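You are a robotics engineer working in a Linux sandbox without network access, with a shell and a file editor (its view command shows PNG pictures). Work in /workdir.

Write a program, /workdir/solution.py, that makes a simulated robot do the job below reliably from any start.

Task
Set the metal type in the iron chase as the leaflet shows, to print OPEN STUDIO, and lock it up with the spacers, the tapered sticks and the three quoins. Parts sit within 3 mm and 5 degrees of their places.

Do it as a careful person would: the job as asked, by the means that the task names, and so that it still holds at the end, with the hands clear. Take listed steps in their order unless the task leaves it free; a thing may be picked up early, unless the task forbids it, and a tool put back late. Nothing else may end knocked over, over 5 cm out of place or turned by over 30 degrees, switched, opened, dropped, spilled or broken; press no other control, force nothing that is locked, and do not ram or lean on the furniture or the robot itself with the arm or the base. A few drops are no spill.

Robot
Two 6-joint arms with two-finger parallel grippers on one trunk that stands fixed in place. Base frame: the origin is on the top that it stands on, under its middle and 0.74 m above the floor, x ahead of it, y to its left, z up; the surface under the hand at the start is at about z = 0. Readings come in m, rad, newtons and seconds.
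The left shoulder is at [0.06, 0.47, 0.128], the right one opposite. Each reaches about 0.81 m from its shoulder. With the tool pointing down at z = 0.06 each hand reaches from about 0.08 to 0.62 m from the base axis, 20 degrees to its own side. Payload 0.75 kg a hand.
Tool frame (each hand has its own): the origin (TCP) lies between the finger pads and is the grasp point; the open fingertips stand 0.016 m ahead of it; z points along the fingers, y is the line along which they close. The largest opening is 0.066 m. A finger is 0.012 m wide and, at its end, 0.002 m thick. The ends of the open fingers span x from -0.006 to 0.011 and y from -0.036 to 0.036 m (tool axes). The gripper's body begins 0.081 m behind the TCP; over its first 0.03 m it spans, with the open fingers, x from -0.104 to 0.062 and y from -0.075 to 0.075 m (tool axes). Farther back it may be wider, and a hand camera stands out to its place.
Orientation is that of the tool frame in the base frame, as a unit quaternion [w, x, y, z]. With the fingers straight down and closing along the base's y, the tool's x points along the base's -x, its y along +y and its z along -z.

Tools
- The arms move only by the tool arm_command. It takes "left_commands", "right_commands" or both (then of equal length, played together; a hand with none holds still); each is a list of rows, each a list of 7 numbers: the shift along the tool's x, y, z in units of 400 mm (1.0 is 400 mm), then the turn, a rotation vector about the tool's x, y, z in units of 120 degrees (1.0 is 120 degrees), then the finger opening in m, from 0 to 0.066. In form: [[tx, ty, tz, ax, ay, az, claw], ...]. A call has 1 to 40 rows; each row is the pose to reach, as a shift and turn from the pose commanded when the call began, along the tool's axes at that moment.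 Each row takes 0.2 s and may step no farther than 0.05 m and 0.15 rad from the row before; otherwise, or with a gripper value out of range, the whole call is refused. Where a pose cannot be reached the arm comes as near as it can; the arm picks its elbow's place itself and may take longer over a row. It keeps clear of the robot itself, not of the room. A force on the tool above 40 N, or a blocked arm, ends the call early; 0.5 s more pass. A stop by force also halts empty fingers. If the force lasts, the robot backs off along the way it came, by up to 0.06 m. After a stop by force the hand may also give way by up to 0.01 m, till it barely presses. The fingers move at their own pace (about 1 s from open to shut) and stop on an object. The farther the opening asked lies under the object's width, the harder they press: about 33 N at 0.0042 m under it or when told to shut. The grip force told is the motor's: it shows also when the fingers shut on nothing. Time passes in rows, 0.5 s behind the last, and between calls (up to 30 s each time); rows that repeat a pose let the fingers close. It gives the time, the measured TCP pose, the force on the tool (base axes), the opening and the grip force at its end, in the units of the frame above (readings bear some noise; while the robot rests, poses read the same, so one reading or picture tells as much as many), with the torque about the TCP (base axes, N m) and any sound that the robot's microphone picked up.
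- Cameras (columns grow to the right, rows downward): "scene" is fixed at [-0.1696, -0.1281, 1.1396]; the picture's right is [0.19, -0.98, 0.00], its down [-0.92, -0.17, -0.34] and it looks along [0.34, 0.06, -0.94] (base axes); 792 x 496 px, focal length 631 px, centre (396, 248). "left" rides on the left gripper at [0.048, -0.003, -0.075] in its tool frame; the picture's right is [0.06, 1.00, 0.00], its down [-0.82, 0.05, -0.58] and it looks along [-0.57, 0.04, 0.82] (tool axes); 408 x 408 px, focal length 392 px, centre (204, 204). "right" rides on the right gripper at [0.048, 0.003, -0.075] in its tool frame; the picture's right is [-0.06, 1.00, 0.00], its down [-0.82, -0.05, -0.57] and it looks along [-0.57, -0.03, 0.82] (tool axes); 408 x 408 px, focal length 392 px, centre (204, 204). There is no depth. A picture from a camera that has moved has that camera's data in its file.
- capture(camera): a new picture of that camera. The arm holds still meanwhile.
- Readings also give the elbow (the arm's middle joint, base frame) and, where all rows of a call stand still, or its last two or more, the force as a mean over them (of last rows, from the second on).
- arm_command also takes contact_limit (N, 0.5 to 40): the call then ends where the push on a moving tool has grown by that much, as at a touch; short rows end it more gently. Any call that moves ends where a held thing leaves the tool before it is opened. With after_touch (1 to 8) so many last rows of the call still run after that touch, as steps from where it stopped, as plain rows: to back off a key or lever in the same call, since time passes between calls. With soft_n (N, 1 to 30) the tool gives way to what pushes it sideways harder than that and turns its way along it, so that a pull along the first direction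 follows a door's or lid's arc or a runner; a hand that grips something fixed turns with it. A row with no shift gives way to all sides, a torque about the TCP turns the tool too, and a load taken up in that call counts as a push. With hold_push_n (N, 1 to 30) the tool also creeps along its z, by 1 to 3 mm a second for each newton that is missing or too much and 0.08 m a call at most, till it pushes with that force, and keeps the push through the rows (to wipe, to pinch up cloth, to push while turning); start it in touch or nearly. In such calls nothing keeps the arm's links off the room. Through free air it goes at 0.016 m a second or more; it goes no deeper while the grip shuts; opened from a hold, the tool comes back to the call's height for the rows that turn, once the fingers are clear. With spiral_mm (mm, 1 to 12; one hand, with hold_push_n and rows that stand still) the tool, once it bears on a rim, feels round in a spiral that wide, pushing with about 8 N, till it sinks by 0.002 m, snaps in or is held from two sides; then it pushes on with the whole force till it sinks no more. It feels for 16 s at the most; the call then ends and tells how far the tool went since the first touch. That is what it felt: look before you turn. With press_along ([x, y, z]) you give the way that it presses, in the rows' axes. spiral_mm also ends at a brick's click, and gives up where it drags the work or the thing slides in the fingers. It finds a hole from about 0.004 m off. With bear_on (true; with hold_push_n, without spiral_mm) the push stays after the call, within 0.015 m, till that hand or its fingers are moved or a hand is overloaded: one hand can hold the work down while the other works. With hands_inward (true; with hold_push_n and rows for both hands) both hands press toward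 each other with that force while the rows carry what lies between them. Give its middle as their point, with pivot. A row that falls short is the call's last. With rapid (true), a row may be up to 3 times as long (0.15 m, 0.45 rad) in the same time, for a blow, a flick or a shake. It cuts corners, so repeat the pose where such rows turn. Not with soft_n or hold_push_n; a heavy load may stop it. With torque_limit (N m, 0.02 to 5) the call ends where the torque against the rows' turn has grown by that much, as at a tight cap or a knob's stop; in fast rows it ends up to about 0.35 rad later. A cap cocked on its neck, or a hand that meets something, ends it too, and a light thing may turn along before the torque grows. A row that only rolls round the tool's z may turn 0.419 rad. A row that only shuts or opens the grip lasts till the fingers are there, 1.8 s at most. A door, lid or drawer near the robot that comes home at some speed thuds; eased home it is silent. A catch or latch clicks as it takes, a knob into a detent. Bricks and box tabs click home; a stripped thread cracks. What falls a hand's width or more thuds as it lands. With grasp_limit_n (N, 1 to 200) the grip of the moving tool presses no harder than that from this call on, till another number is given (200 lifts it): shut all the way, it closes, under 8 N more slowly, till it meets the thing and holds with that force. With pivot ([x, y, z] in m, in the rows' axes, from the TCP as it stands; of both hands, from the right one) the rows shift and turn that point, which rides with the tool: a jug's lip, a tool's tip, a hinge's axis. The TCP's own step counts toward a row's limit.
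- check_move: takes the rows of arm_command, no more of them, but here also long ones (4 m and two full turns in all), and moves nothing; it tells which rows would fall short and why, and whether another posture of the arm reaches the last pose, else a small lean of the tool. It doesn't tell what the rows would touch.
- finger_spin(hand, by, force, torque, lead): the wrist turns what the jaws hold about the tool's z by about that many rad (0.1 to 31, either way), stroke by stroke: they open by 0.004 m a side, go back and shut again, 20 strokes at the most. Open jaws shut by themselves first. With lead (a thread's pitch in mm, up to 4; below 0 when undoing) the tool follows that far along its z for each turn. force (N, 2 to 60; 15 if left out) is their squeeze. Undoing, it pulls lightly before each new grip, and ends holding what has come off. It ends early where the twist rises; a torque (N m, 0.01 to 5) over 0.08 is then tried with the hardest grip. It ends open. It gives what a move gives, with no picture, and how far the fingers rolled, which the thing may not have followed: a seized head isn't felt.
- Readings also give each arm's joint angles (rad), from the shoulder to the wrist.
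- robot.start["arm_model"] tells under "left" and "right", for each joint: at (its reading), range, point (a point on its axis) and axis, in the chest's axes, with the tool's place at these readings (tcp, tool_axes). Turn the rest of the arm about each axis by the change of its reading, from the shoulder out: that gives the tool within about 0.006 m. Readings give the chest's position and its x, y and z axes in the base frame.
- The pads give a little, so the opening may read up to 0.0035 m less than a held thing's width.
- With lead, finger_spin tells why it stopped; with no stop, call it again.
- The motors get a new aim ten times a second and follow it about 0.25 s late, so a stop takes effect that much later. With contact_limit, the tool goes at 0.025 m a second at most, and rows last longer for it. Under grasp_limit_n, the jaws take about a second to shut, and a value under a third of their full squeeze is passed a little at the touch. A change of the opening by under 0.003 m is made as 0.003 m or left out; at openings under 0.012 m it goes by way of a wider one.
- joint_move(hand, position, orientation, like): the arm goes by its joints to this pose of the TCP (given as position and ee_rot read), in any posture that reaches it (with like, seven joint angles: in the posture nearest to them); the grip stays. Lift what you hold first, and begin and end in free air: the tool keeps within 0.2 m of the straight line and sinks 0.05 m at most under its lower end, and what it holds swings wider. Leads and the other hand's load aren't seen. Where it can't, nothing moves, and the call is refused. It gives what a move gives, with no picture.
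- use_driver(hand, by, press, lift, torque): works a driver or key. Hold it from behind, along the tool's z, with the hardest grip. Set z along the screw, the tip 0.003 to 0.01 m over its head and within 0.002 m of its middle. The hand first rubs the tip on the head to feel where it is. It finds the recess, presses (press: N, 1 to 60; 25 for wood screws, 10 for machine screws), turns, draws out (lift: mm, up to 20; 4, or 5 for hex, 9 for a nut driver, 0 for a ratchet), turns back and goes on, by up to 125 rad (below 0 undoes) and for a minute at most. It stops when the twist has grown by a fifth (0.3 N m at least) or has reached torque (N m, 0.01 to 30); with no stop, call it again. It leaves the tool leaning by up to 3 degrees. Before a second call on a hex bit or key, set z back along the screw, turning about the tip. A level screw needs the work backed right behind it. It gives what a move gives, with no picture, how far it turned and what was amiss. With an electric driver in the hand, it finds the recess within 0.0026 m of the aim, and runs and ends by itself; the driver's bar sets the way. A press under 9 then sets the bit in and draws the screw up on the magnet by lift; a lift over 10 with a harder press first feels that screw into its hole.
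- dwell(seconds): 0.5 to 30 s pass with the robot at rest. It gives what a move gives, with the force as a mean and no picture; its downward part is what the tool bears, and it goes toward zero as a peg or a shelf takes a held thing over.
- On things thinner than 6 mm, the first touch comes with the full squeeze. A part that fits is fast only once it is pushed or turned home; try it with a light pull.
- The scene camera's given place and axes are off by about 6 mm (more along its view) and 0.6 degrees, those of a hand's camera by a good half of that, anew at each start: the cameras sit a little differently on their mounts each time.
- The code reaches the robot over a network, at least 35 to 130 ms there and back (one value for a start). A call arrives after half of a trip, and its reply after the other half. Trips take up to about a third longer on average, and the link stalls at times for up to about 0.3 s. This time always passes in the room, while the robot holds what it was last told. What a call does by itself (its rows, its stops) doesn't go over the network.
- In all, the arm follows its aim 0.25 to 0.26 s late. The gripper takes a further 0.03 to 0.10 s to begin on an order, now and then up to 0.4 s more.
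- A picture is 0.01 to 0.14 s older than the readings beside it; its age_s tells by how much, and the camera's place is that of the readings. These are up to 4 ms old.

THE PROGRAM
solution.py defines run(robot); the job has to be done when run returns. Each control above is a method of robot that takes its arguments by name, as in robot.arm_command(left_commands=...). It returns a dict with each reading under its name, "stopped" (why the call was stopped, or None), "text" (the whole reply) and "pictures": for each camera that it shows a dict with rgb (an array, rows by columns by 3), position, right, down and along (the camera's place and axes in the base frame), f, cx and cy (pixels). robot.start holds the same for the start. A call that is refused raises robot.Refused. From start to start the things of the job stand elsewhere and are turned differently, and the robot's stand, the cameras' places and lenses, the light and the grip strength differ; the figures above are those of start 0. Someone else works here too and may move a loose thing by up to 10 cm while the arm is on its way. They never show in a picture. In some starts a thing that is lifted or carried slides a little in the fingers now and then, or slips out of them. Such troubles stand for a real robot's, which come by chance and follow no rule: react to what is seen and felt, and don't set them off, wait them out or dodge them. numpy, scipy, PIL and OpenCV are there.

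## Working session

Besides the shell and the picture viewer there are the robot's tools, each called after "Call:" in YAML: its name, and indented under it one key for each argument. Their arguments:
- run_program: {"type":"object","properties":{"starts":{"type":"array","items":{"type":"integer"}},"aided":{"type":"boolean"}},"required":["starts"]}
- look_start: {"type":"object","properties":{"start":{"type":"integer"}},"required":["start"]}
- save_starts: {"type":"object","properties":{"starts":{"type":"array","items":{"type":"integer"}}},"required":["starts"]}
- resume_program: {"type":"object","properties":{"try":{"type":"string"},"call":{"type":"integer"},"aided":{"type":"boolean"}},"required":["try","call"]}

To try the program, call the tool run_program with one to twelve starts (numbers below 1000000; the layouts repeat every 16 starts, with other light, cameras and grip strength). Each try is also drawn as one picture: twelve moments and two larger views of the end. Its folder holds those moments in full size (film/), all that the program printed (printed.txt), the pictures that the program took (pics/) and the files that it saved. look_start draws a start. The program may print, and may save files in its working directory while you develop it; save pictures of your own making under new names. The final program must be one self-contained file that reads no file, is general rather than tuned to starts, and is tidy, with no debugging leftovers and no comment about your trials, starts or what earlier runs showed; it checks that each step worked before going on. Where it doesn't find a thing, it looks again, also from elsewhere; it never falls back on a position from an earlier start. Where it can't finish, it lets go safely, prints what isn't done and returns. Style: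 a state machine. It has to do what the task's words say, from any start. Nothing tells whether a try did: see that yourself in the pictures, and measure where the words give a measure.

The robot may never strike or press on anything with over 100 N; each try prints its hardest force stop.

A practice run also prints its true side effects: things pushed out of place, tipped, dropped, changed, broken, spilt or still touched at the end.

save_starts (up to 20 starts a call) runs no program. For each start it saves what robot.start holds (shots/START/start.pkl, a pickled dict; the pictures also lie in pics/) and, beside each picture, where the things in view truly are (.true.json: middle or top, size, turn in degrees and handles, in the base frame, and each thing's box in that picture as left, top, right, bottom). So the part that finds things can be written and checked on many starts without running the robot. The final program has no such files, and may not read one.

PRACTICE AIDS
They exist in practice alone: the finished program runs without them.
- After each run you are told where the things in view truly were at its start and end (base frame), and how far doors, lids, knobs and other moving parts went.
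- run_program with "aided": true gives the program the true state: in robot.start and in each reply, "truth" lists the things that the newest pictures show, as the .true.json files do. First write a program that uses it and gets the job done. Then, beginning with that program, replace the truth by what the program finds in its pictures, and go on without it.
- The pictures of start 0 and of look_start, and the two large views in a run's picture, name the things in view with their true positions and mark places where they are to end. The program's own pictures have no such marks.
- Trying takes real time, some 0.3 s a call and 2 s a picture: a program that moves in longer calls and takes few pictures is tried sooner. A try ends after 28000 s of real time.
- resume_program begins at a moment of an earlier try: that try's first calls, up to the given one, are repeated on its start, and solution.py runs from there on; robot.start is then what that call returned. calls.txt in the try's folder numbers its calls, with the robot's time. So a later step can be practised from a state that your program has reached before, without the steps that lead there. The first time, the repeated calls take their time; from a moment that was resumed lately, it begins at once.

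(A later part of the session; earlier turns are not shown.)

```bash
cd /workdir && grep -B6 -A3 "STOPPED" runs/017_start2/log.txt runs/017_start3/log.txt -h | cut -c1-140; grep -B3 -A3 "be lifted" runs/017_start4/log.txt | cut -c1-140;  grep -h "chase b" runs/017_start2/log.txt | cut -c1-60 | paste - - | head -20
```

```text
194 grip l miss[-0.1 -0.7  0.5] F[-1.9  3.1 -0.1] w22.4 0.023
198 EXTRA taken 
198 held b0.63 m0.50 d[-0.2 -0.   1.4][ 0.   2.  -0.5] sd0.40 l miss[-1.2 -1.   2.6] F[-5.9 10.7 -3.6] w22.4
198 chase bnan mnan d[0. 0. 0.][ 0. -0.  0.] sd1.80
198 room 3.5
203 over l miss[-1.4  1.6 -2.9] F[-8.  15.1 -3.6] w22.4
204 STOPPED stopped in row 2 (left hand): the force on the tool changed by as much as was asked; the commanded pose now lies on the row's li
204 EXTRA stopped in row 2 (left hand) the force on the tool changed by as much as was asked; the commanded pose now lies on the row's line,
204 down l miss[0. 0. 0.] F[-8.5 14.7 -1.8] w22.4
204 PRINT Trouble: the E block met something on its way down: stopped in row 2 (left hand): the force on the tool changed by as much as was 
--
388 star block b0.75 m0.93 d[-0.3 -0.2  0. ][-0. -0. -0.] sd0.11 0.9957
388 offset mean[-0.3 -0.1] max[-0.2 -0.1]
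388 plan thin strip right cost2.1 w8 lean10 
391 EXTRA taken 
391 thin strip b0.88 mnan d[-0.1 -0.6 -0. ][ 0.  -0.  -0.5] sd0.50 0.5801
397 grip r miss[-1.   0.9 -0.3] F[-1.8 -1.1  4.9] w7.2 0.008
399 STOPPED stopped in row 5 (right hand): the held thing left the tool; the commanded pose is now the measured one
399 EXTRA stopped in row 5 (right hand) the held thing left the tool; the commanded pose is now the measured one
399 PRINT Trouble: the right hand was stopped on its way: stopped in row 5 (right hand): the held thing left the tool; the commanded pose is
400 LOST thin strip [ 438.4 -254.1   96.3]
--
540 grip l miss[-0.1  0.3  0.9] F[ 4.4 -0.4  6.1] w24.4 0.025
545 EXTRA taken 
545 held b0.81 m0.76 d[-0.  -0.1  0.8][ 0.4 -0.8 -0.1] sd0.32 l miss[ 0.6 -1.5  2.2] F[-7.2 18.  -3.4] w24.4
545 chase b0.77 mnan d[-0.   0.2 -0. ][-0.   0.  -0.1] sd0.76
545 room 3.5
548 over l miss[-0.1  0.5  0.1] F[-0.2 -0.3 -6.1] w24.4
549 STOPPED stopped in row 1 (left hand): the force on the tool changed by as much as was asked; the commanded pose now lies on the row's li
549 EXTRA stopped in row 1 (left hand) the force on the tool changed by as much as was asked; the commanded pose now lies on the row's line,
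549 down l miss[0. 0. 0.] F[ 0.   1.  -2.1] w24.4
549 PRINT Trouble: the S block met something on its way down: stopped in row 1 (left hand): the force on the tool changed by as much as was 
644 grip r miss[-0.2 -0.7  0. ] F[1.5 3.  6.5] w18.7 0.01876
645 STOPPED stopped in row 5 (right hand): the held thing left the tool; the commanded pose is now the measured one
645 EXTRA stopped in row 5 (right hand) the held thing left the tool; the commanded pose is now the measured one
645 PRINT Trouble: the short stick could not be lifted.
646 LOST short stick [ 208.2 -295.7   51.1]
649 EXTRA taken 
651 EXTRA taken 
--
770 grip r miss[ 0.3 -0.2 -0.6] F[ 5.2  1.  -0.4] w19.0 0.0188
771 STOPPED stopped in row 5 (right hand): the held thing left the tool; the commanded pose is now the measured one
771 EXTRA stopped in row 5 (right hand) the held thing left the tool; the commanded pose is now the measured one
771 PRINT Trouble: the red quoin could not be lifted.
772 LOST red quoin [ 525.7 -293.9   57.2]
775 EXTRA taken 
777 EXTRA taken 
73 chase b0.96 mnan d[-0.  -0.3 -0. ][ 0. -0.  0.] sd1.80	84 chase b0.94 m0.86 d[-0.6 -1.3  0. ][ 0.  -0.  -0.3] sd0.1
92 chase b0.92 m0.98 d[ 0.   0.5 -0. ][ 0.  -0.   0.1] sd0.1	101 chase bnan m0.96 d[-0.1 -0.7  0. ][-0.   0.   0.1] sd0.8
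110 chase b0.89 mnan d[-0.6  0.2  0. ][-0. -0. -0.] sd0.28	121 chase b0.94 m0.98 d[ 0.4 -0.7 -0. ][ 0.   0.  -0.1] sd0.
135 chase bnan mnan d[-0.2 -0.2  0. ][-0.  0. -0.] sd1.10	144 chase b0.84 m0.98 d[-0.2  0.1  0. ][-0.   0.   0.2] sd0.
156 chase b0.78 m0.98 d[ 0.7 -0.   0. ][-0.  -0.  -0.5] sd0.	165 chase b0.90 mnan d[-0.7  0.7  0. ][0.  0.  0.5] sd0.46
174 chase b0.83 m0.98 d[ 0.6 -0.8  0. ][-0.  -0.  -0.2] sd0.	181 chase b0.84 m0.98 d[-0.  -0.1  0. ][-0.  -0.  -0.1] sd0.
198 chase bnan mnan d[0. 0. 0.][ 0. -0.  0.] sd1.80	231 chase b0.94 m0.97 d[-0.9  0.3 -0. ][0.  0.  0.3] sd0.46
242 chase b0.83 m0.97 d[ 0.8 -0.   0. ][-0.  -0.  -0.1] sd0.	253 chase b0.84 m0.97 d[-0.2 -0.1 -0. ][-0.   0.  -0.1] sd0.
264 chase b0.91 m0.97 d[-0.5 -0.1  0. ][0.  0.  0.2] sd0.36	273 chase b0.94 m0.97 d[ 0.6 -0.2 -0. ][ 0.   0.  -0.3] sd0.
284 chase b0.80 mnan d[-0.   0.2 -0. ][0.  0.  0.2] sd0.64	299 chase b0.62 mnan d[-0.1  1.   0. ][ 0.   0.  -0.1] sd0.6
311 chase b0.76 mnan d[ 0.3 -1.7  0. ][-0. -0.  0.] sd0.48	322 chase b0.76 mnan d[0.3 1.4 0. ][ 0.  -0.  -0.2] sd0.47
335 chase b0.84 mnan d[-1.1 -0.3 -0. ][-0. -0.  0.] sd0.41	345 chase bnan mnan d[-0.2 -0.8 -0. ][-0.  -0.   0.2] sd0.83
357 chase b0.77 mnan d[1.1 0.1 0. ][ 0.  -0.  -0.1] sd0.41	367 chase b0.75 mnan d[-0.1  0.3  0. ][-0.  -0.   0.1] sd0.4
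377 chase b0.84 mnan d[-0.4 -0.7 -0. ][-0.   0.   0.1] sd0.3	388 chase b0.74 mnan d[-0.1  0.5 -0. ][-0.  0. -0.] sd0.28
```

```bash
cd /workdir && ls && wc -l src/*.py dev/*.py && ls runs
```

```text
__pycache__
ba.py
build.sh
dev
e1.py
e2.py
e3.py
exp_lib.py
fitk.py
kin0.py
lib.py
mont.py
pics
runs
shots
solution.py
src
start0
t.py
util.py
view
   106 src/10_base.py
    74 src/20_kin.py
    34 src/30_grip.py
    77 src/40_view.py
   104 src/45_calib.py
    88 src/50_shapes.py
   104 src/52_parts.py
    94 src/55_room.py
   101 src/56_fit.py
   181 src/57_search.py
   139 src/60_arm.py
   162 src/70_survey.py
   255 src/75_plan.py
   246 src/80_job.py
    16 dev/dbg1.py
    37 dev/e4.py
    19 dev/e5.py
    24 dev/e6.py
    16 dev/e7.py
    26 dev/fake.py
    18 dev/guard.py
    24 dev/guard2.py
    71 dev/hook.py
    50 dev/meas.py
    28 dev/plantest.py
     7 dev/recal.py
    35 dev/replay.py
     3 dev/res.py
    25 dev/stiff.py
  2164 total
002_start9
003_start0
004_start0
005_start0
006_start0
006_start4
007_start0
008_start0
008_start4
008_start8
009_start0
010_start0
011_start0
012_start0
013_start0
014_start0
015_start0
016_start0
017_start1
017_start2
017_start3
017_start4
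```

```bash
cd /workdir && cat src/10_base.py src/20_kin.py src/30_grip.py src/40_view.py
```

```text
"""Sets the type for OPEN STUDIO in the iron chase and locks it up with sticks and quoins.

The job is a state machine (class Job). The arms first survey the table and calibrate themselves
on its grain. Each part is then found, picked, put down beside its place, pushed home and
measured, in the order of the leaflet. Lengths are in metres and angles in radians.
"""

import itertools
from dataclasses import dataclass, replace

import cv2
import numpy as np
from scipy.ndimage import maximum_filter1d
from scipy.spatial.transform import Rotation

MM = 0.001
DEG = np.pi / 180


class Trouble(Exception):
    """A step could not be done as it was planned."""


# ---------------------------------------------------------------------------------------------
# Poses: 4 x 4 matrices, single or stacked
# ---------------------------------------------------------------------------------------------

def turn(axis, angle):
    """The pose that turns about the x (0), y (1) or z (2) axis."""
    angle = np.asarray(angle, float)
    pose = np.zeros(angle.shape + (4, 4))
    a, b = (axis + 1) % 3, (axis + 2) % 3
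    pose[..., axis, axis] = pose[..., 3, 3] = 1
    pose[..., a, a] = pose[..., b, b] = np.cos(angle)
    pose[..., b, a] = np.sin(angle)
    pose[..., a, b] = -np.sin(angle)
    return pose


def shift(x=0.0, y=0.0, z=0.0):
    x, y, z = np.broadcast_arrays(x, y, z)
    pose = turn(2, np.zeros(x.shape))
    pose[..., :3, 3] = np.stack([x, y, z], -1)
    return pose


def level(x, y, yaw, z=0.0):
    return shift(x, y, z) @ turn(2, yaw)


def screw(twist):
    """The pose given by a shift (first three numbers) and a rotation vector (last three)."""
    twist = np.asarray(twist, float)
    pose = shift(twist[..., 0], twist[..., 1], twist[..., 2])
    pose[..., :3, :3] = Rotation.from_rotvec(twist[..., 3:]).as_matrix()
    return pose


def unscrew(pose):
    return np.concatenate([pose[..., :3, 3], Rotation.from_matrix(pose[..., :3, :3]).as_rotvec()], -1)


def inverse(pose):
    back = np.zeros_like(pose)
    back[..., :3, :3] = np.swapaxes(pose[..., :3, :3], -1, -2)
    back[..., :3, 3] = -np.einsum('...ij,...j->...i', back[..., :3, :3], pose[..., :3, 3])
    back[..., 3, 3] = 1
    return back


def carry(pose, points):
    """Points (n x 3) moved by a pose, or by each of a stack of poses."""
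    return points @ np.swapaxes(pose[..., :3, :3], -1, -2) + pose[..., None, :3, 3]


def yaw_of(pose):
    return np.arctan2(pose[..., 1, 0], pose[..., 0, 0])


def wrap(angle):
    return (angle + np.pi) % (2 * np.pi) - np.pi


def norm(vectors):
    return np.linalg.norm(vectors, axis=-1)


def grid(*axes):
    """Every combination of the given values, one to a row."""
    return np.stack(np.meshgrid(*axes, indexing='ij'), -1).reshape(-1, len(axes))


def span(reach, step):
    """Values from -reach to reach."""
    count = int(round(reach / step))
    return np.arange(-count, count + 1) * step


DOWN = turn(1, np.pi)


def tool_pose(x, y, z, yaw, pitch=0.0, roll=0.0):
    """A tool that points down, turned by yaw and leaning by pitch and roll."""
    return level(x, y, yaw, z) @ turn(1, pitch) @ turn(0, roll) @ DOWN


# ---------------------------------------------------------------------------------------------
# Kinematics. Joints: waist, shoulder, elbow, forearm roll, wrist pitch, wrist roll
# ---------------------------------------------------------------------------------------------

UPPER_ARM, UPPER_ARM_BEND, FOREARM, WRIST_TO_TCP = 0.30585, 0.19595, 0.3, 0.1998
JOINT_LOW = np.array([-2.4, -1.2, 0.42, -1.3, 0.3, -2.86])
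JOINT_HIGH = np.array([2.4, 1.15, 2.9, 1.3, 2.08, 2.86])


class Kinematics:
    """One arm's geometry, and what has been learnt of how its readings are off."""

    # Joint offsets (6), shift and turn of the foot (6), shift and turn of the camera (6).
    SPREAD = np.r_[np.array([2, 1.5, 1.5, 5, 3, 5]) * DEG, [2 * MM] * 3, 0.4 * DEG, 0.4 * DEG, 1e-6,
                   [4 * MM] * 3, [0.4 * DEG] * 3]

    def __init__(self, shoulder, mount):
        self.shoulder = np.asarray(shoulder, float)
        self.given_mount = mount
        self.adopt(np.zeros(len(self.SPREAD)))

    def adopt(self, errors):
        self.errors = errors
        self.offsets = errors[:6]
        self.foot = shift(*self.shoulder) @ screw(errors[6:12]) @ shift(*-self.shoulder)
        self.mount = shift(*errors[12:15]) @ self.given_mount @ screw(np.r_[0, 0, 0, errors[15:18]])

    def read_pose(self, joints):
        """The tool's pose as the robot reckons it from these joints."""
        q = np.moveaxis(joints, -1, 0)
        return (shift(*self.shoulder) @ turn(2, q[0]) @ turn(1, q[1] + UPPER_ARM_BEND) @ shift(z=UPPER_ARM)
                @ turn(1, q[2] - UPPER_ARM_BEND) @ shift(z=FOREARM)
                @ turn(2, q[3]) @ turn(1, q[4]) @ turn(2, q[5]) @ shift(z=WRIST_TO_TCP))

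    def read_joints(self, pose):
        """The inverse of read_pose; NaN where the pose is out of reach."""
        wrist = pose[..., :3, 3] - WRIST_TO_TCP * pose[..., :3, 2] - self.shoulder
        out, reach = norm(wrist[..., :2]), norm(wrist)
        with np.errstate(invalid='ignore'):
            bend = np.arccos((reach ** 2 - UPPER_ARM ** 2 - FOREARM ** 2) / (2 * UPPER_ARM * FOREARM))
        waist = np.arctan2(wrist[..., 1], wrist[..., 0])
        lean = np.arctan2(out, wrist[..., 2]) - np.arctan2(FOREARM * np.sin(bend), UPPER_ARM + FOREARM * np.cos(bend))
        rest = turn(1, -lean - bend) @ turn(2, -waist) @ pose
        return np.stack([waist, lean - UPPER_ARM_BEND, bend + UPPER_ARM_BEND,
                         np.arctan2(rest[..., 1, 2], rest[..., 0, 2]),
                         np.arccos(np.clip(rest[..., 2, 2], -1, 1)),
                         np.arctan2(rest[..., 2, 1], -rest[..., 2, 0])], -1)

    def pose(self, joints):
        """Where the tool truly is at these joint readings."""
        return self.foot @ self.read_pose(joints + self.offsets)

    def joints(self, pose):
        """The joint readings at which the tool is truly at this pose."""
        return self.read_joints(inverse(self.foot) @ pose) - self.offsets

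    def reaches(self, pose):
        joints = self.joints(pose)
        both = np.stack([joints, joints + self.offsets])
        return np.all((both > JOINT_LOW) & (both < JOINT_HIGH), axis=(0, -1))

    def polar(self, pose):
        """Bearing, radius, height, yaw against the bearing, pitch and roll of a tool pose."""
        away = pose[:2, 3] - self.shoulder[:2]
        bearing = np.arctan2(away[1], away[0])
        yaw, pitch, roll = Rotation.from_matrix((pose @ DOWN)[:3, :3]).as_euler('ZYX')
        return np.array([bearing, norm(away), pose[2, 3], wrap(yaw - bearing), pitch, roll])

    def from_polar(self, polar):
        bearing, radius, z, yaw, pitch, roll = np.moveaxis(polar, -1, 0)
        return tool_pose(self.shoulder[0] + radius * np.cos(bearing), self.shoulder[1] + radius * np.sin(bearing),
                         z, bearing + yaw, pitch, roll)


# ---------------------------------------------------------------------------------------------
# The gripper's shape, in the tool frame
# ---------------------------------------------------------------------------------------------

WIDE_OPEN = 0.066
FINGERTIPS = shift(3.6 * MM, 0, 16 * MM)
# Cuts through a finger: height over its tip, its x from and to, its y (beyond the tip's inner face) from and to.
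FINGER_CUTS = np.array([[0, -1.4, 8.6, 0, 1.6], [48, -19.2, 17.7, 5, 23.2], [53, -21, 28, 5.5, 26],
                        [74, -28, 31, 7.5, 27]]) * MM
# Balls that hold the hand: x, y, z, radius.
BODY_BALLS = np.array([
    [0, 0, -0.095, 0.04], [0.012, 0.058, -0.095, 0.027], [-0.012, 0.058, -0.095, 0.027],
    [0.012, -0.058, -0.095, 0.027], [-0.012, -0.058, -0.095, 0.027], [0.052, 0, -0.08, 0.016],
    [-0.088, 0, -0.125, 0.036], [-0.05, 0, -0.14, 0.025], [0, 0, -0.15, 0.04], [0, 0, -0.2, 0.045]])
HAND_BALLS = np.r_[BODY_BALLS, [[0, 0.04, -0.05, 0.028], [0, -0.04, -0.05, 0.028],
                                [0.002, 0.034, -0.005, 0.014], [0.002, -0.034, -0.005, 0.014]]]


def finger_corners(side, opening):
    """The four corners of each cut through a finger (cuts x 4 x 3)."""
    return np.array([[(x, side * (opening / 2 + y), FINGERTIPS[2, 3] - height)
                      for x, y in ((x0, y0), (x1, y0), (x1, y1), (x0, y1))] for height, x0, x1, y0, y1 in FINGER_CUTS])


def finger_points(opening):
    """Points all over the lower parts of both fingers."""
    points = []
    for side in (-1, 1):
        tip, root = finger_corners(side, opening)[:2]
        cuts = tip + (root - tip) * np.r_[np.linspace(0, 0.56, 19), 0.65, 0.75, 0.87, 1][:, None, None]
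        points += [cuts, (cuts + np.roll(cuts, 1, 1)) / 2]
    return np.concatenate(points).reshape(-1, 3)


# ---------------------------------------------------------------------------------------------
# Pictures
# ---------------------------------------------------------------------------------------------

def camera_pose(shot):
    pose = shift(*shot['position'])
    pose[:3, :3] = Rotation.from_matrix(np.array([shot['right'], shot['down'], shot['along']]).T).as_matrix()
    return pose


def sample(image, pixels):
    """Bilinear samples of an image at pixels (... x 2)."""
    flat = np.clip(np.nan_to_num(pixels.reshape(-1, 2), nan=-9), -9, 9000).astype(np.float32)
    padded = np.pad(flat, ((0, 1024 - len(flat) % 1024), (0, 0))).reshape(-1, 1024, 2)
    values = cv2.remap(image, padded, None, cv2.INTER_LINEAR, borderMode=cv2.BORDER_CONSTANT)
    return values.reshape(-1, *image.shape[2:])[:len(flat)].reshape(pixels.shape[:-1] + image.shape[2:])


class Lens:
    def __init__(self, shot):
        self.rows, self.columns = shot['rgb'].shape[:2]
        self.focal = shot['f']
        self.centre = np.array([shot['cx'], shot['cy']]) - 0.5

    def pixels(self, points):
        """Where points of the camera's frame show."""
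        return points[..., :2] / np.maximum(points[..., 2:], 1e-3) * self.focal + self.centre

    def rays(self, pixels):
        flat = (pixels - self.centre) / self.focal
        return np.concatenate([flat, np.ones_like(flat[..., :1])], -1)

    def room(self, mount, opening):
        """For each pixel, how many pixels away the nearest finger or border is."""
        free = np.zeros((self.rows, self.columns), np.uint8)
        free[1:-1, 1:-1] = 1
        for side in (-1, 1):
            cuts = self.pixels(carry(inverse(mount), finger_corners(side, opening)))
            for lower, upper in zip(cuts, cuts[1:]):
                hull = cv2.convexHull(np.clip(np.r_[lower, upper], -2e4, 2e4).round().astype(np.int32))
                cv2.fillConvexPoly(free, hull, 0)
        return cv2.distanceTransform(free, cv2.DIST_L2, 3)


class View:
    """One picture of a hand's camera."""

    def __init__(self, arm, shot):
        self.arm, self.lens, self.opening = arm, arm.lens, arm.width
        self.rgb = np.asarray(shot['rgb'])[..., :3]
        read = camera_pose(shot) @ inverse(arm.kinematics.given_mount)
        read[:3, 3] = arm.read[:3, 3]
        self.joints = arm.kinematics.read_joints(read)
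        self.smooth = cv2.GaussianBlur(self.rgb.astype(np.float32), (0, 0), 0.7)
        self.log = np.log(self.smooth + 8)
        self.settle()

    def settle(self, nudge=np.eye(4)):
        """Works out the camera's place from the arm's calibration."""
        self.tool = self.arm.kinematics.pose(self.joints) @ nudge
        self.pose = self.tool @ self.arm.kinematics.mount
        self.eye = self.pose[:3, 3]
        self.room = self.lens.room(self.arm.kinematics.mount, self.opening)

    def pixels(self, points):
        return self.lens.pixels((points - self.eye) @ self.pose[:3, :3])

    def on_plane(self, pixels, height):
        rays = self.lens.rays(pixels) @ self.pose[:3, :3].T
        return self.eye + rays * (height - self.eye[2]) / np.minimum(rays[..., 2:], -1e-3)


def chroma(log):
    """Blueness and greenness against red, of logarithmic colours."""
    return np.stack([log[..., 2] - log[..., 0], log[..., 1] - log[..., 0]], -1)
```

```bash
cd /workdir && cat src/45_calib.py src/50_shapes.py src/52_parts.py src/55_room.py
```

```text
# ---------------------------------------------------------------------------------------------
# Self-calibration on the table's grain
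# ---------------------------------------------------------------------------------------------

GRAIN_HEIGHT = 0.5 * MM


def wood_chroma(views):
    """The table's colour as this camera gives it: the commonest warm colour in its pictures."""
    colours = np.concatenate([chroma(view.log)[view.room > 15][::11] for view in views])
    colours = colours[(colours[:, 0] < -0.25) & (colours[:, 1] > -0.45)]
    middle = np.median(colours, 0)
    return np.median(colours[norm(colours - middle) < 0.15], 0)


def grain_features(view):
    """Marks in the table's grain: their pixels, their rough places and their descriptors."""
    cell, cells = 0.7 * MM, 560
    middle = view.on_plane(view.lens.centre - (0, 60), 0)
    steps = (np.arange(cells) - cells / 2) * cell
    points = np.stack([*np.meshgrid(middle[0] + steps, middle[1] + steps), np.zeros((cells, cells))], -1)
    pixels = view.pixels(points)
    log = sample(view.log, pixels)
    wood = (norm(chroma(log) - view.arm.wood) < 0.2) & (sample(view.room, pixels) > 8)
    wood = cv2.morphologyEx(wood.astype(np.uint8), cv2.MORPH_CLOSE, np.ones((11, 11)))
    grey = log.mean(-1)
    grey = cv2.GaussianBlur(grey, (0, 0), 0.8) - cv2.GaussianBlur(grey, (0, 0), 7)
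    marks, descriptors = cv2.SIFT_create(900, contrastThreshold=0.02).detectAndCompute(
        np.clip(128 + 900 * grey, 0, 255).astype(np.uint8), cv2.erode(wood, np.ones((13, 13))))
    if len(marks) < 12:
        return None
    places = middle[:2] + (np.array([mark.pt for mark in marks]) - 0.25 - cells / 2) * cell
    return view.pixels(np.c_[places, np.zeros(len(places))]), places, descriptors


def match_grain(views):
    """Rows of: two views' numbers and the rays along which they see the same mark."""
    found = [(number, grain_features(view)) for number, view in enumerate(views)]
    rows = []
    for (i, first), (j, second) in itertools.combinations([item for item in found if item[1]], 2):
        if norm(first[1].mean(0) - second[1].mean(0)) > 0.35:
            continue
        gaps = np.hypot(*(first[1].T[:, :, None] - second[1].T[:, None, :]))
        pairs = cv2.BFMatcher().knnMatch(first[2], second[2], k=2, mask=(gaps < 0.1).astype(np.uint8))
        pairs = np.array([(pair[0].queryIdx, pair[0].trainIdx) for pair in pairs
                          if len(pair) == 2 and pair[0].distance < 0.75 * pair[1].distance])
        if len(pairs) < 12:
            continue
        warp, agree = cv2.findHomography(first[1][pairs[:, 0]] / MM, second[1][pairs[:, 1]] / MM, cv2.RANSAC, 0.9)
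        if warp is None or agree.sum() < 12:
            continue
        pairs = pairs[agree[:, 0] > 0]
        for a, b in pairs[::len(pairs) // 50 + 1]:
            rows.append(np.r_[i, j, views[i].lens.rays(first[0][a]), views[j].lens.rays(second[0][b])])
    return np.array(rows).reshape(-1, 8)


def calibrate(arms, views):
    """Fits both arms' errors so that all pictures agree on the table. Gives each view's match count."""
    matches = match_grain(views)
    first, second = matches[:, 0].astype(int), matches[:, 1].astype(int)
    size = len(Kinematics.SPREAD)
    spread = np.r_[np.tile(Kinematics.SPREAD, len(arms)), np.tile([0.2 * MM] * 3 + [0.04 * DEG] * 3, len(views))]
    values = np.r_[np.concatenate([arm.kinematics.errors for arm in arms]), np.zeros(6 * len(views))]
    joints = np.array([view.joints for view in views])
    owner = np.array([arms.index(view.arm) for view in views])

    def cameras(values):
        poses = np.zeros((len(views), 4, 4))
        nudges = screw(values[size * len(arms):].reshape(-1, 6))
        for number, arm in enumerate(arms):
            arm.kinematics.adopt(values[number * size:(number + 1) * size])
            own = owner == number
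            poses[own] = arm.kinematics.pose(joints[own]) @ nudges[own] @ arm.kinematics.mount
        return poses

    def misses(a, b):
        rays = np.einsum('nij,nj->ni', a[:, :3, :3], matches[:, 2:5])
        marks = a[:, :3, 3] - rays * ((a[:, 2, 3] - GRAIN_HEIGHT) / rays[:, 2])[:, None]
        seen = np.einsum('nji,nj->ni', b[:, :3, :3], marks - b[:, :3, 3])
        return (seen[:, :2] / seen[:, 2:] - matches[:, 5:7]) * views[0].lens.focal

    tiny, rows = 1e-6, np.arange(len(matches))
    for round_number in range(18):
        poses = cameras(values)
        miss = misses(poses[first], poses[second])
        by_camera = np.zeros((len(matches), 2, len(views), 6))
        for axis, step in enumerate(screw(np.eye(6) * tiny)):
            by_camera[rows, :, first, axis] = (misses(poses[first] @ step, poses[second]) - miss) / tiny
            by_camera[rows, :, second, axis] = (misses(poses[first], poses[second] @ step) - miss) / tiny
        chain = np.array([unscrew(inverse(poses) @ cameras(values + step)).ravel() / tiny
                          for step in np.eye(len(values)) * tiny]).T
        weight = np.repeat(2 / (1 + (norm(miss) / max(1.0, 80 * 0.65 ** round_number)) ** 2), 2)
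        by_camera = by_camera.reshape(2 * len(matches), 6 * len(views))
        normal = chain.T @ (by_camera.T @ (by_camera * weight[:, None])) @ chain + np.diag(spread ** -2)
        slope = chain.T @ (by_camera.T @ (weight * miss.ravel())) + values / spread ** 2
        values = values - np.linalg.solve(normal, slope)
    cameras(values)
    for view, nudge in zip(views, screw(values[size * len(arms):].reshape(-1, 6))):
        view.settle(nudge)
    good = norm(miss) < 1.5
    return np.bincount(np.r_[first[good], second[good]], minlength=len(views))


# ---------------------------------------------------------------------------------------------
# Shapes. A solid is six planes (outward normal and offset), so that solids stack into one array
# ---------------------------------------------------------------------------------------------

def outward(outline):
    """The unit normals of an outline's sides, to the right of the way round it."""
    sides = np.roll(outline, -1, 0) - outline
    return np.c_[sides[:, 1], -sides[:, 0]] / norm(sides)[:, None]


def prism(outline, bottom, top):
    normals = outward(outline)
    return np.r_[np.c_[normals, np.zeros(4), -(normals * outline).sum(1)], [[0, 0, 1, -top], [0, 0, -1, bottom]]]


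def rectangle(x, y, length, width):
    return np.array([(x, y), (x + length, y), (x + length, y + width), (x, y + width)], float)


NO_SOLIDS = np.zeros((0, 6, 4))


def plane_gaps(points, solids):
    return np.tensordot(points, solids[..., :3], (-1, -1)) + solids[..., 3]


def gap_to(points, solids):
    """About how far each point lies outside the nearest solid; below zero inside one."""
    return plane_gaps(points, solids).max(-1).min(-1, initial=1.0)


def hidden(points, eye, solids):
    """Which points a solid hides from the eye."""
    near, far = plane_gaps(points, solids) + 0.2 * MM, plane_gaps(eye, solids) + 0.2 * MM
    crossing = near / np.where(near == far, -1e-9, near - far)
    entry = np.where(far < near, crossing, 0).max(-1)
    leaving = np.where(far >= near, crossing, 1).min(-1)
    return (entry < leaving).any(-1)


def cut_up(outline, longest):
    """An outline's sides in pieces (n x 2 x 2), and each piece's outward normal."""
    pieces, normals = [], []
    for start, end, normal in zip(outline, np.roll(outline, -1, 0), outward(outline)):
        stops = np.linspace(start, end, int(norm(end - start) / longest) + 2)
        pieces += zip(stops, stops[1:])
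        normals += [normal] * (len(stops) - 1)
    return np.array(pieces), np.array(normals)


def at_height(points, height):
    return np.concatenate([points, np.zeros_like(points[..., :1]) + height], -1)


class Shape:
    """A thing's solids, its edges, and the outline of its mark: a raised glyph or a painted corner."""

    def __init__(self, solids, boxes, loops, mark_heights):
        self.solids = np.array(solids)
        self.outline, _, self.height = boxes[0]
        self.radius = norm(self.outline).max()
        self.mark_foot, self.mark_top = mark_heights
        longest = 5 * MM + self.radius / 10
        edges, weights = [], []
        for outline, bottom, top in boxes:
            flat, normals = cut_up(outline, longest)
            per_side = (normals @ normals.T > 0.99).sum(1)
            edges += [at_height(flat, bottom), at_height(flat, top),
                      np.stack([at_height(outline, bottom + MM), at_height(outline, top - MM)], 1)]
            weights += [(3 / per_side) ** 0.7 * 0.7, (3 / per_side) ** 0.7 * 1.3, np.ones(4)]
        self.edges = np.concatenate(edges)
        self.rims = [outline for outline, _, _ in boxes]
        self.loops = loops
        cuts = [cut_up(loop, 8 * MM) for loop in loops]
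        self.mark = np.concatenate([np.zeros((0, 2, 2))] + [pieces for pieces, _ in cuts])
        self.lighter = np.concatenate([np.zeros((0, 2))] + [normals for _, normals in cuts])
        self.weights = np.concatenate(weights + [np.ones(len(self.mark))])

    def pieces(self, eye):
        """All edge pieces. Of a raised mark, those that bound it as seen from the eye."""
        facing = ((eye[:2] - self.mark[:, 0]) * self.lighter).sum(-1) > 0
        heights = np.where(facing, self.mark_foot, self.mark_top)
        return np.concatenate([self.edges, at_height(self.mark, heights[:, None, None])])

    def solids_at(self, pose):
        return self.solids @ inverse(pose)


# ---------------------------------------------------------------------------------------------
# The job as the leaflet shows it. Outlines are in millimetres from the chase's inner corner at
# the white mark: x runs down the page and y to the right
# ---------------------------------------------------------------------------------------------

BED, WALL, FLOOR, RIM = np.array([153, 209]), 14, 8 * MM, 24 * MM
# Colours of top faces: blueness and greenness against the table's.
GREY, BROWN, YELLOW = (0.58, 0.18), (0.0, -0.28), (-0.38, 0.0)
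GREEN, BLUE, RED = (0.68, 0.77), (1.43, 0.5), (-0.36, -0.69)


def loop(*numbers):
    return np.reshape(numbers, (-1, 2)).astype(float)


def mirrored(axis, *numbers):
    half = loop(*numbers)
    return np.r_[half, half[::-1] * np.where(np.arange(2) == axis, -1, 1)]


def half_turned(*numbers):
    return np.r_[loop(*numbers), -loop(*numbers)]


# Glyphs about their blocks' middles. Each loop has the glyph on its left.
STAR_ANGLES = np.arange(16) * np.pi / 8
GLYPHS = {
    'star': [np.c_[np.cos(STAR_ANGLES), np.sin(STAR_ANGLES)] * np.tile([9.5, 4.5], 8)[:, None]],
    'N': [half_turned(-18.5, -13.5, 18.5, -13.5, 18.5, -5, 1, 5, 18.5, 5)],
    'E': [mirrored(0, 4.5, -8, 4.5, 1, 9.5, 1, 9.5, -10, 18.5, -10, 18.5, 10)],
    'P': [loop(-18.5, 10.5, -18.5, 0, -17.4, -4.7, -14.6, -8.3, -10, -10.2, -6, -10.5, -1.5, -10.2, 3, -8.3, 5.9, -4.7,
               7, 1.5, 18.5, 1.5, 18.5, 10.5), loop(-9.5, 1.5, -2, 1.5, -2.6, -1.2, -5.8, -2.5, -9, -1.2)],
    'O': [mirrored(0, 3, -12.7, 9, -11.6, 14, -9, 17.3, -4.7, 18.5, 0, 17.3, 4.7, 14, 9, 9, 11.6, 3, 12.7),
          mirrored(0, 3, 5.3, 7, 4.2, 9.2, 1.7, 9.2, -1.7, 7, -4.2, 3, -5.3)],
    'I': [rectangle(-18.5, -6, 37, 12)],
    'D': [mirrored(0, 3, -12, 10.5, -10.4, 16, -6.2, 18.5, 0.5, 18.5, 12), mirrored(0, 9.5, 3, 8.5, -1.2, 4, -3.5)],
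    'U': [mirrored(1, 9.5, -1.3, 6.5, -3.5, -18.5, -3.5, -18.5, -12.5, 6, -12.5, 11.7, -11.1, 16, -7.5, 18.3, -2.7)],
    'T': [mirrored(1, -18.5, -11.5, -9.5, -11.5, -9.5, -4.5, 18.5, -4.5)],
    'S': [loop(-18.4, -1.1, -17.1, -5, -14.6, -8, -11.2, -9.7, -7, -10.2, -7, -3, -9.8, -2.2, -10.6, 0, -9.4, 2.4,
               -7.3, 2.7, -5.3, -0.1, -3.3, -5.5, -1.3, -7.9, 2.3, -10.1, 7.1, -10.7, 11, -10.2, 15, -8.1, 17.3, -5.1,
               18.5, 0, 17.3, 5.4, 14.5, 8.7, 11, 10.3, 5.5, 10.8, 5.5, 3.6, 8.6, 3.2, 9.7, 0.5, 8.6, -2.1, 6.4, -2.3,
               2.4, 5.9, -2.7, 10, -7.5, 10.8, -13.5, 9.3, -16.3, 7.1, -18, 3.5)],
}
BLOCK_WIDTHS = {'star': 22, 'N': 30, 'E': 23, 'P': 24, 'O': 29, 'I': 15, 'D': 27, 'U': 28, 'T': 26, 'S': 25}


@dataclass(eq=False)
class Part:
    """A thing of the job. Its place is given in the chase's frame, its pose in the base frame.

    A reversible part may go in turned by half a turn. A quoin's wedge is the way out of its slot.
    """
    name: str
    shape: Shape
    colour: tuple
    place: np.ndarray = None
    reversible: bool = False
    wedge: tuple = None
    pose: np.ndarray = None

    @property
    def solids(self):
        return self.shape.solids_at(self.pose)


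def make_chase():
    inner = rectangle(*-BED / 2, *BED) * MM
    outer = rectangle(*-BED / 2 - WALL, *BED + 2 * WALL) * MM
    walls = [prism(np.array([outer[k - 1], outer[k], inner[k], inner[k - 1]]), 0, RIM) for k in range(4)]
    corner = outer[0] + loop(2.6, 2.6, 2.6, 40, 11, 40, 11, 11, 40, 11, 40, 2.6) * MM
    shape = Shape(walls + [prism(outer, 0, FLOOR)], [(outer, 0, RIM), (inner, FLOOR, RIM)], [corner], (RIM, RIM))
    return Part('chase', shape, GREY)


def make_part(name, outline, height, colour, reversible=False, glyph=(), wedge=None):
    middle = outline.mean(0)
    outline = (outline - middle) * MM
    raised = 3 * MM if glyph else 0
    shape = Shape([prism(outline, 0, height * MM)], [(outline, 0, height * MM)],
                  [points * MM for points in glyph], (height * MM, height * MM + raised))
    return Part(name, shape, colour, shift(*(middle - BED / 2) * MM, FLOOR), reversible, wedge)


def make_row(top, signs):
    lefts = 17 + np.cumsum([0] + [BLOCK_WIDTHS[sign] for sign in signs])
    return [make_part(f'{sign} block', rectangle(top, left, 42, BLOCK_WIDTHS[sign]), 20, GREY,
                      sign in ('star', 'N', 'O', 'I'), GLYPHS[sign]) for sign, left in zip(signs, lefts)]


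def make_parts():
    """The parts in the order in which they go in."""
    return [
        make_part('short spacer', rectangle(0, 0, 108, 17), 16, BROWN, True),
        make_part('long spacer', rectangle(0, 17, 17, 149), 16, BROWN, True),
        *make_row(17, ['star', 'N', 'E', 'P', 'O', 'star']),
        make_part('thin strip', rectangle(59, 17, 8, 149), 16, YELLOW, True),
        *make_row(67, 'OIDUTS'),
        make_part('short stick', loop(0, 167, 108, 167, 108, 178.2, 0, 191.7), 16, GREY),
        make_part('long stick', loop(109, 0, 139, 0, 118.25, 166, 109, 166), 16, GREY),
        make_part('green quoin', loop(40, 187.9, 76, 183.4, 76, 209, 40, 209), 20, GREEN, wedge=(1, -1 / 16)),
        make_part('red quoin', loop(136.5, 24.5, 153, 24.5, 153, 60.5, 132, 60.5), 20, RED, wedge=(-1 / 16, 1)),
        make_part('blue quoin', loop(126.5, 104.5, 153, 104.5, 153, 140.5, 122, 140.5), 20, BLUE, wedge=(-1 / 16, 1))]


# ---------------------------------------------------------------------------------------------
# Clearance from the big things, and ways between poses
# ---------------------------------------------------------------------------------------------

class Room:
    """The things that stand taller than the parts: the post, the arms' feet and the leaflet."""

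    LEAFLET_LEAN, LEAFLET_HALF = 17 * DEG, 0.22
    NEXT_BENCH = -0.665
    TALLEST_PART = 0.036

    def __init__(self, arms):
        # Upright cylinders: x, y, radius, top.
        self.cylinders = [(0, 0, 0.05, 0.06), (0, 0, 0.036, 1.0)]
        for arm in arms:
            x, y, _ = arm.kinematics.shoulder
            self.cylinders += [(x, y, 0.106, 0.02), (x, y, 0.072, 0.085), (x, y, 0.058, 0.175), (x - 0.12, y, 0.06, 0.06)]
        # The middle of the leaflet's foot, with x pointing behind it. Till it is found, all the far side is shunned.
        self.leaflet, self.leaflet_half = level(0.475, 0, 0), 0.36

    def set_leaflet(self, pose):
        self.leaflet, self.leaflet_half = pose, self.LEAFLET_HALF

    @property
    def solids(self):
        """The leaflet, a tent."""
        tent = prism(rectangle(0, -self.leaflet_half, 0.25, 2 * self.leaflet_half), 0, 0.3)
        tent[3] = tent[3] @ turn(1, -self.LEAFLET_LEAN)
        return tent[None] @ inverse(self.leaflet)

    def body_distance(self, points):
        x, y, z = np.moveaxis(points, -1, 0)
        gaps = []
        for cx, cy, radius, top in self.cylinders:
            out, up = np.hypot(x - cx, y - cy) - radius, z - top
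            gaps.append(np.minimum(np.maximum(out, up), 0) + np.hypot(np.maximum(out, 0), np.maximum(up, 0)))
        return np.min(gaps, 0)

    def distance(self, points):
        next_bench = points[..., 1] - self.NEXT_BENCH + np.maximum(0, points[..., 2] - 0.3)
        return np.min([next_bench, gap_to(points, self.solids), self.body_distance(points)], 0)

    def body_clearance(self, poses):
        """The least gap between the hand and the robot's own post and feet."""
        return (self.body_distance(carry(poses, HAND_BALLS[:, :3])) - HAND_BALLS[:, 3]).min(-1)

    def clearance(self, poses, balls=HAND_BALLS):
        """The least gap between the hand (or these balls of the tool frame) and the big things."""
        return (self.distance(carry(poses, balls[:, :3])) - balls[:, 3]).min(-1)

    def strain(self, arm, poses):
        """How awkward each tool pose is for the arm; infinite where it must not work."""
        joints = arm.kinematics.joints(poses)
        slack = np.minimum(joints - JOINT_LOW - (0, 0, 0.15, 0, 0, 0), JOINT_HIGH - joints).min(-1)
        gap = self.clearance(poses)
        lowest = (carry(poses, BODY_BALLS[:, :3])[..., 2] - BODY_BALLS[:, 3]).min(-1)
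        past_post = (-arm.side * joints[..., 0] > 85 * DEG) & (norm(poses[..., :3, 3] - arm.kinematics.shoulder) > 0.45)
        usable = arm.kinematics.reaches(poses) & (slack > 0.04) & (gap > 5 * MM) & (lowest > self.TALLEST_PART) & ~past_post
        return np.where(usable, 4 * np.maximum(0, 0.25 - slack) + 50 * np.maximum(0, 0.03 - gap), np.inf)

    def way(self, arm, goal, balls=HAND_BALLS):
        """Tool poses, one to a row, from where the arm is to the goal."""
        kinematics, start = arm.kinematics, arm.goal
        first, last = kinematics.polar(start), kinematics.polar(goal)
        ends = self.clearance(np.array([start, goal]), balls)

        def attempt(stops, margin):
            poses = []
            for a, b in zip(stops, stops[1:]):
                change = np.abs(b - a)
                length = np.hypot(change[0] * max(a[1], b[1]), norm(change[1:3]))
                twist = np.hypot(abs(b[0] + b[3] - a[0] - a[3]), norm(change[4:]))
                rows = int(max(length / 0.042, twist / 0.13)) + 1
                poses.append(kinematics.from_polar(a + np.outer(np.arange(1, rows + 1) / rows, b - a)))
            poses = np.concatenate(poses)
            rows = np.arange(len(poses))
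            needed = np.minimum(margin, np.minimum(ends[0] + 0.002 * rows, ends[1] + 0.002 * rows[::-1]) - 0.001)
            free = kinematics.reaches(poses[:-1]).all() and (self.clearance(poses, balls) >= needed).all()
            return poses if free else None

        lowest = max(first[2], last[2])
        bearings = np.r_[np.linspace(first[0], last[0], 3), -arm.side * np.array([15, 40, 60]) * DEG]
        places = grid(bearings, [0.24, 0.3, 0.36, 0.42, 0.48], [lowest, lowest + 0.05])
        detours = norm((places - first[:3]) * (0.4, 1, 1)) + norm((places - last[:3]) * (0.4, 1, 1))
        routes = [[first, last]] + [[first, *[np.r_[place, turned] for turned in turns], last]
                                    for place in places[np.argsort(detours)]
                                    for turns in ([(first[3:] + last[3:]) / 2], [first[3:], last[3:]])]
        for margin, stops in itertools.product((0.03, 0.012), routes):
            poses = attempt(stops, margin)
            if poses is not None:
                return poses
        raise Trouble(f'no free way for the {arm.hand} hand')
```

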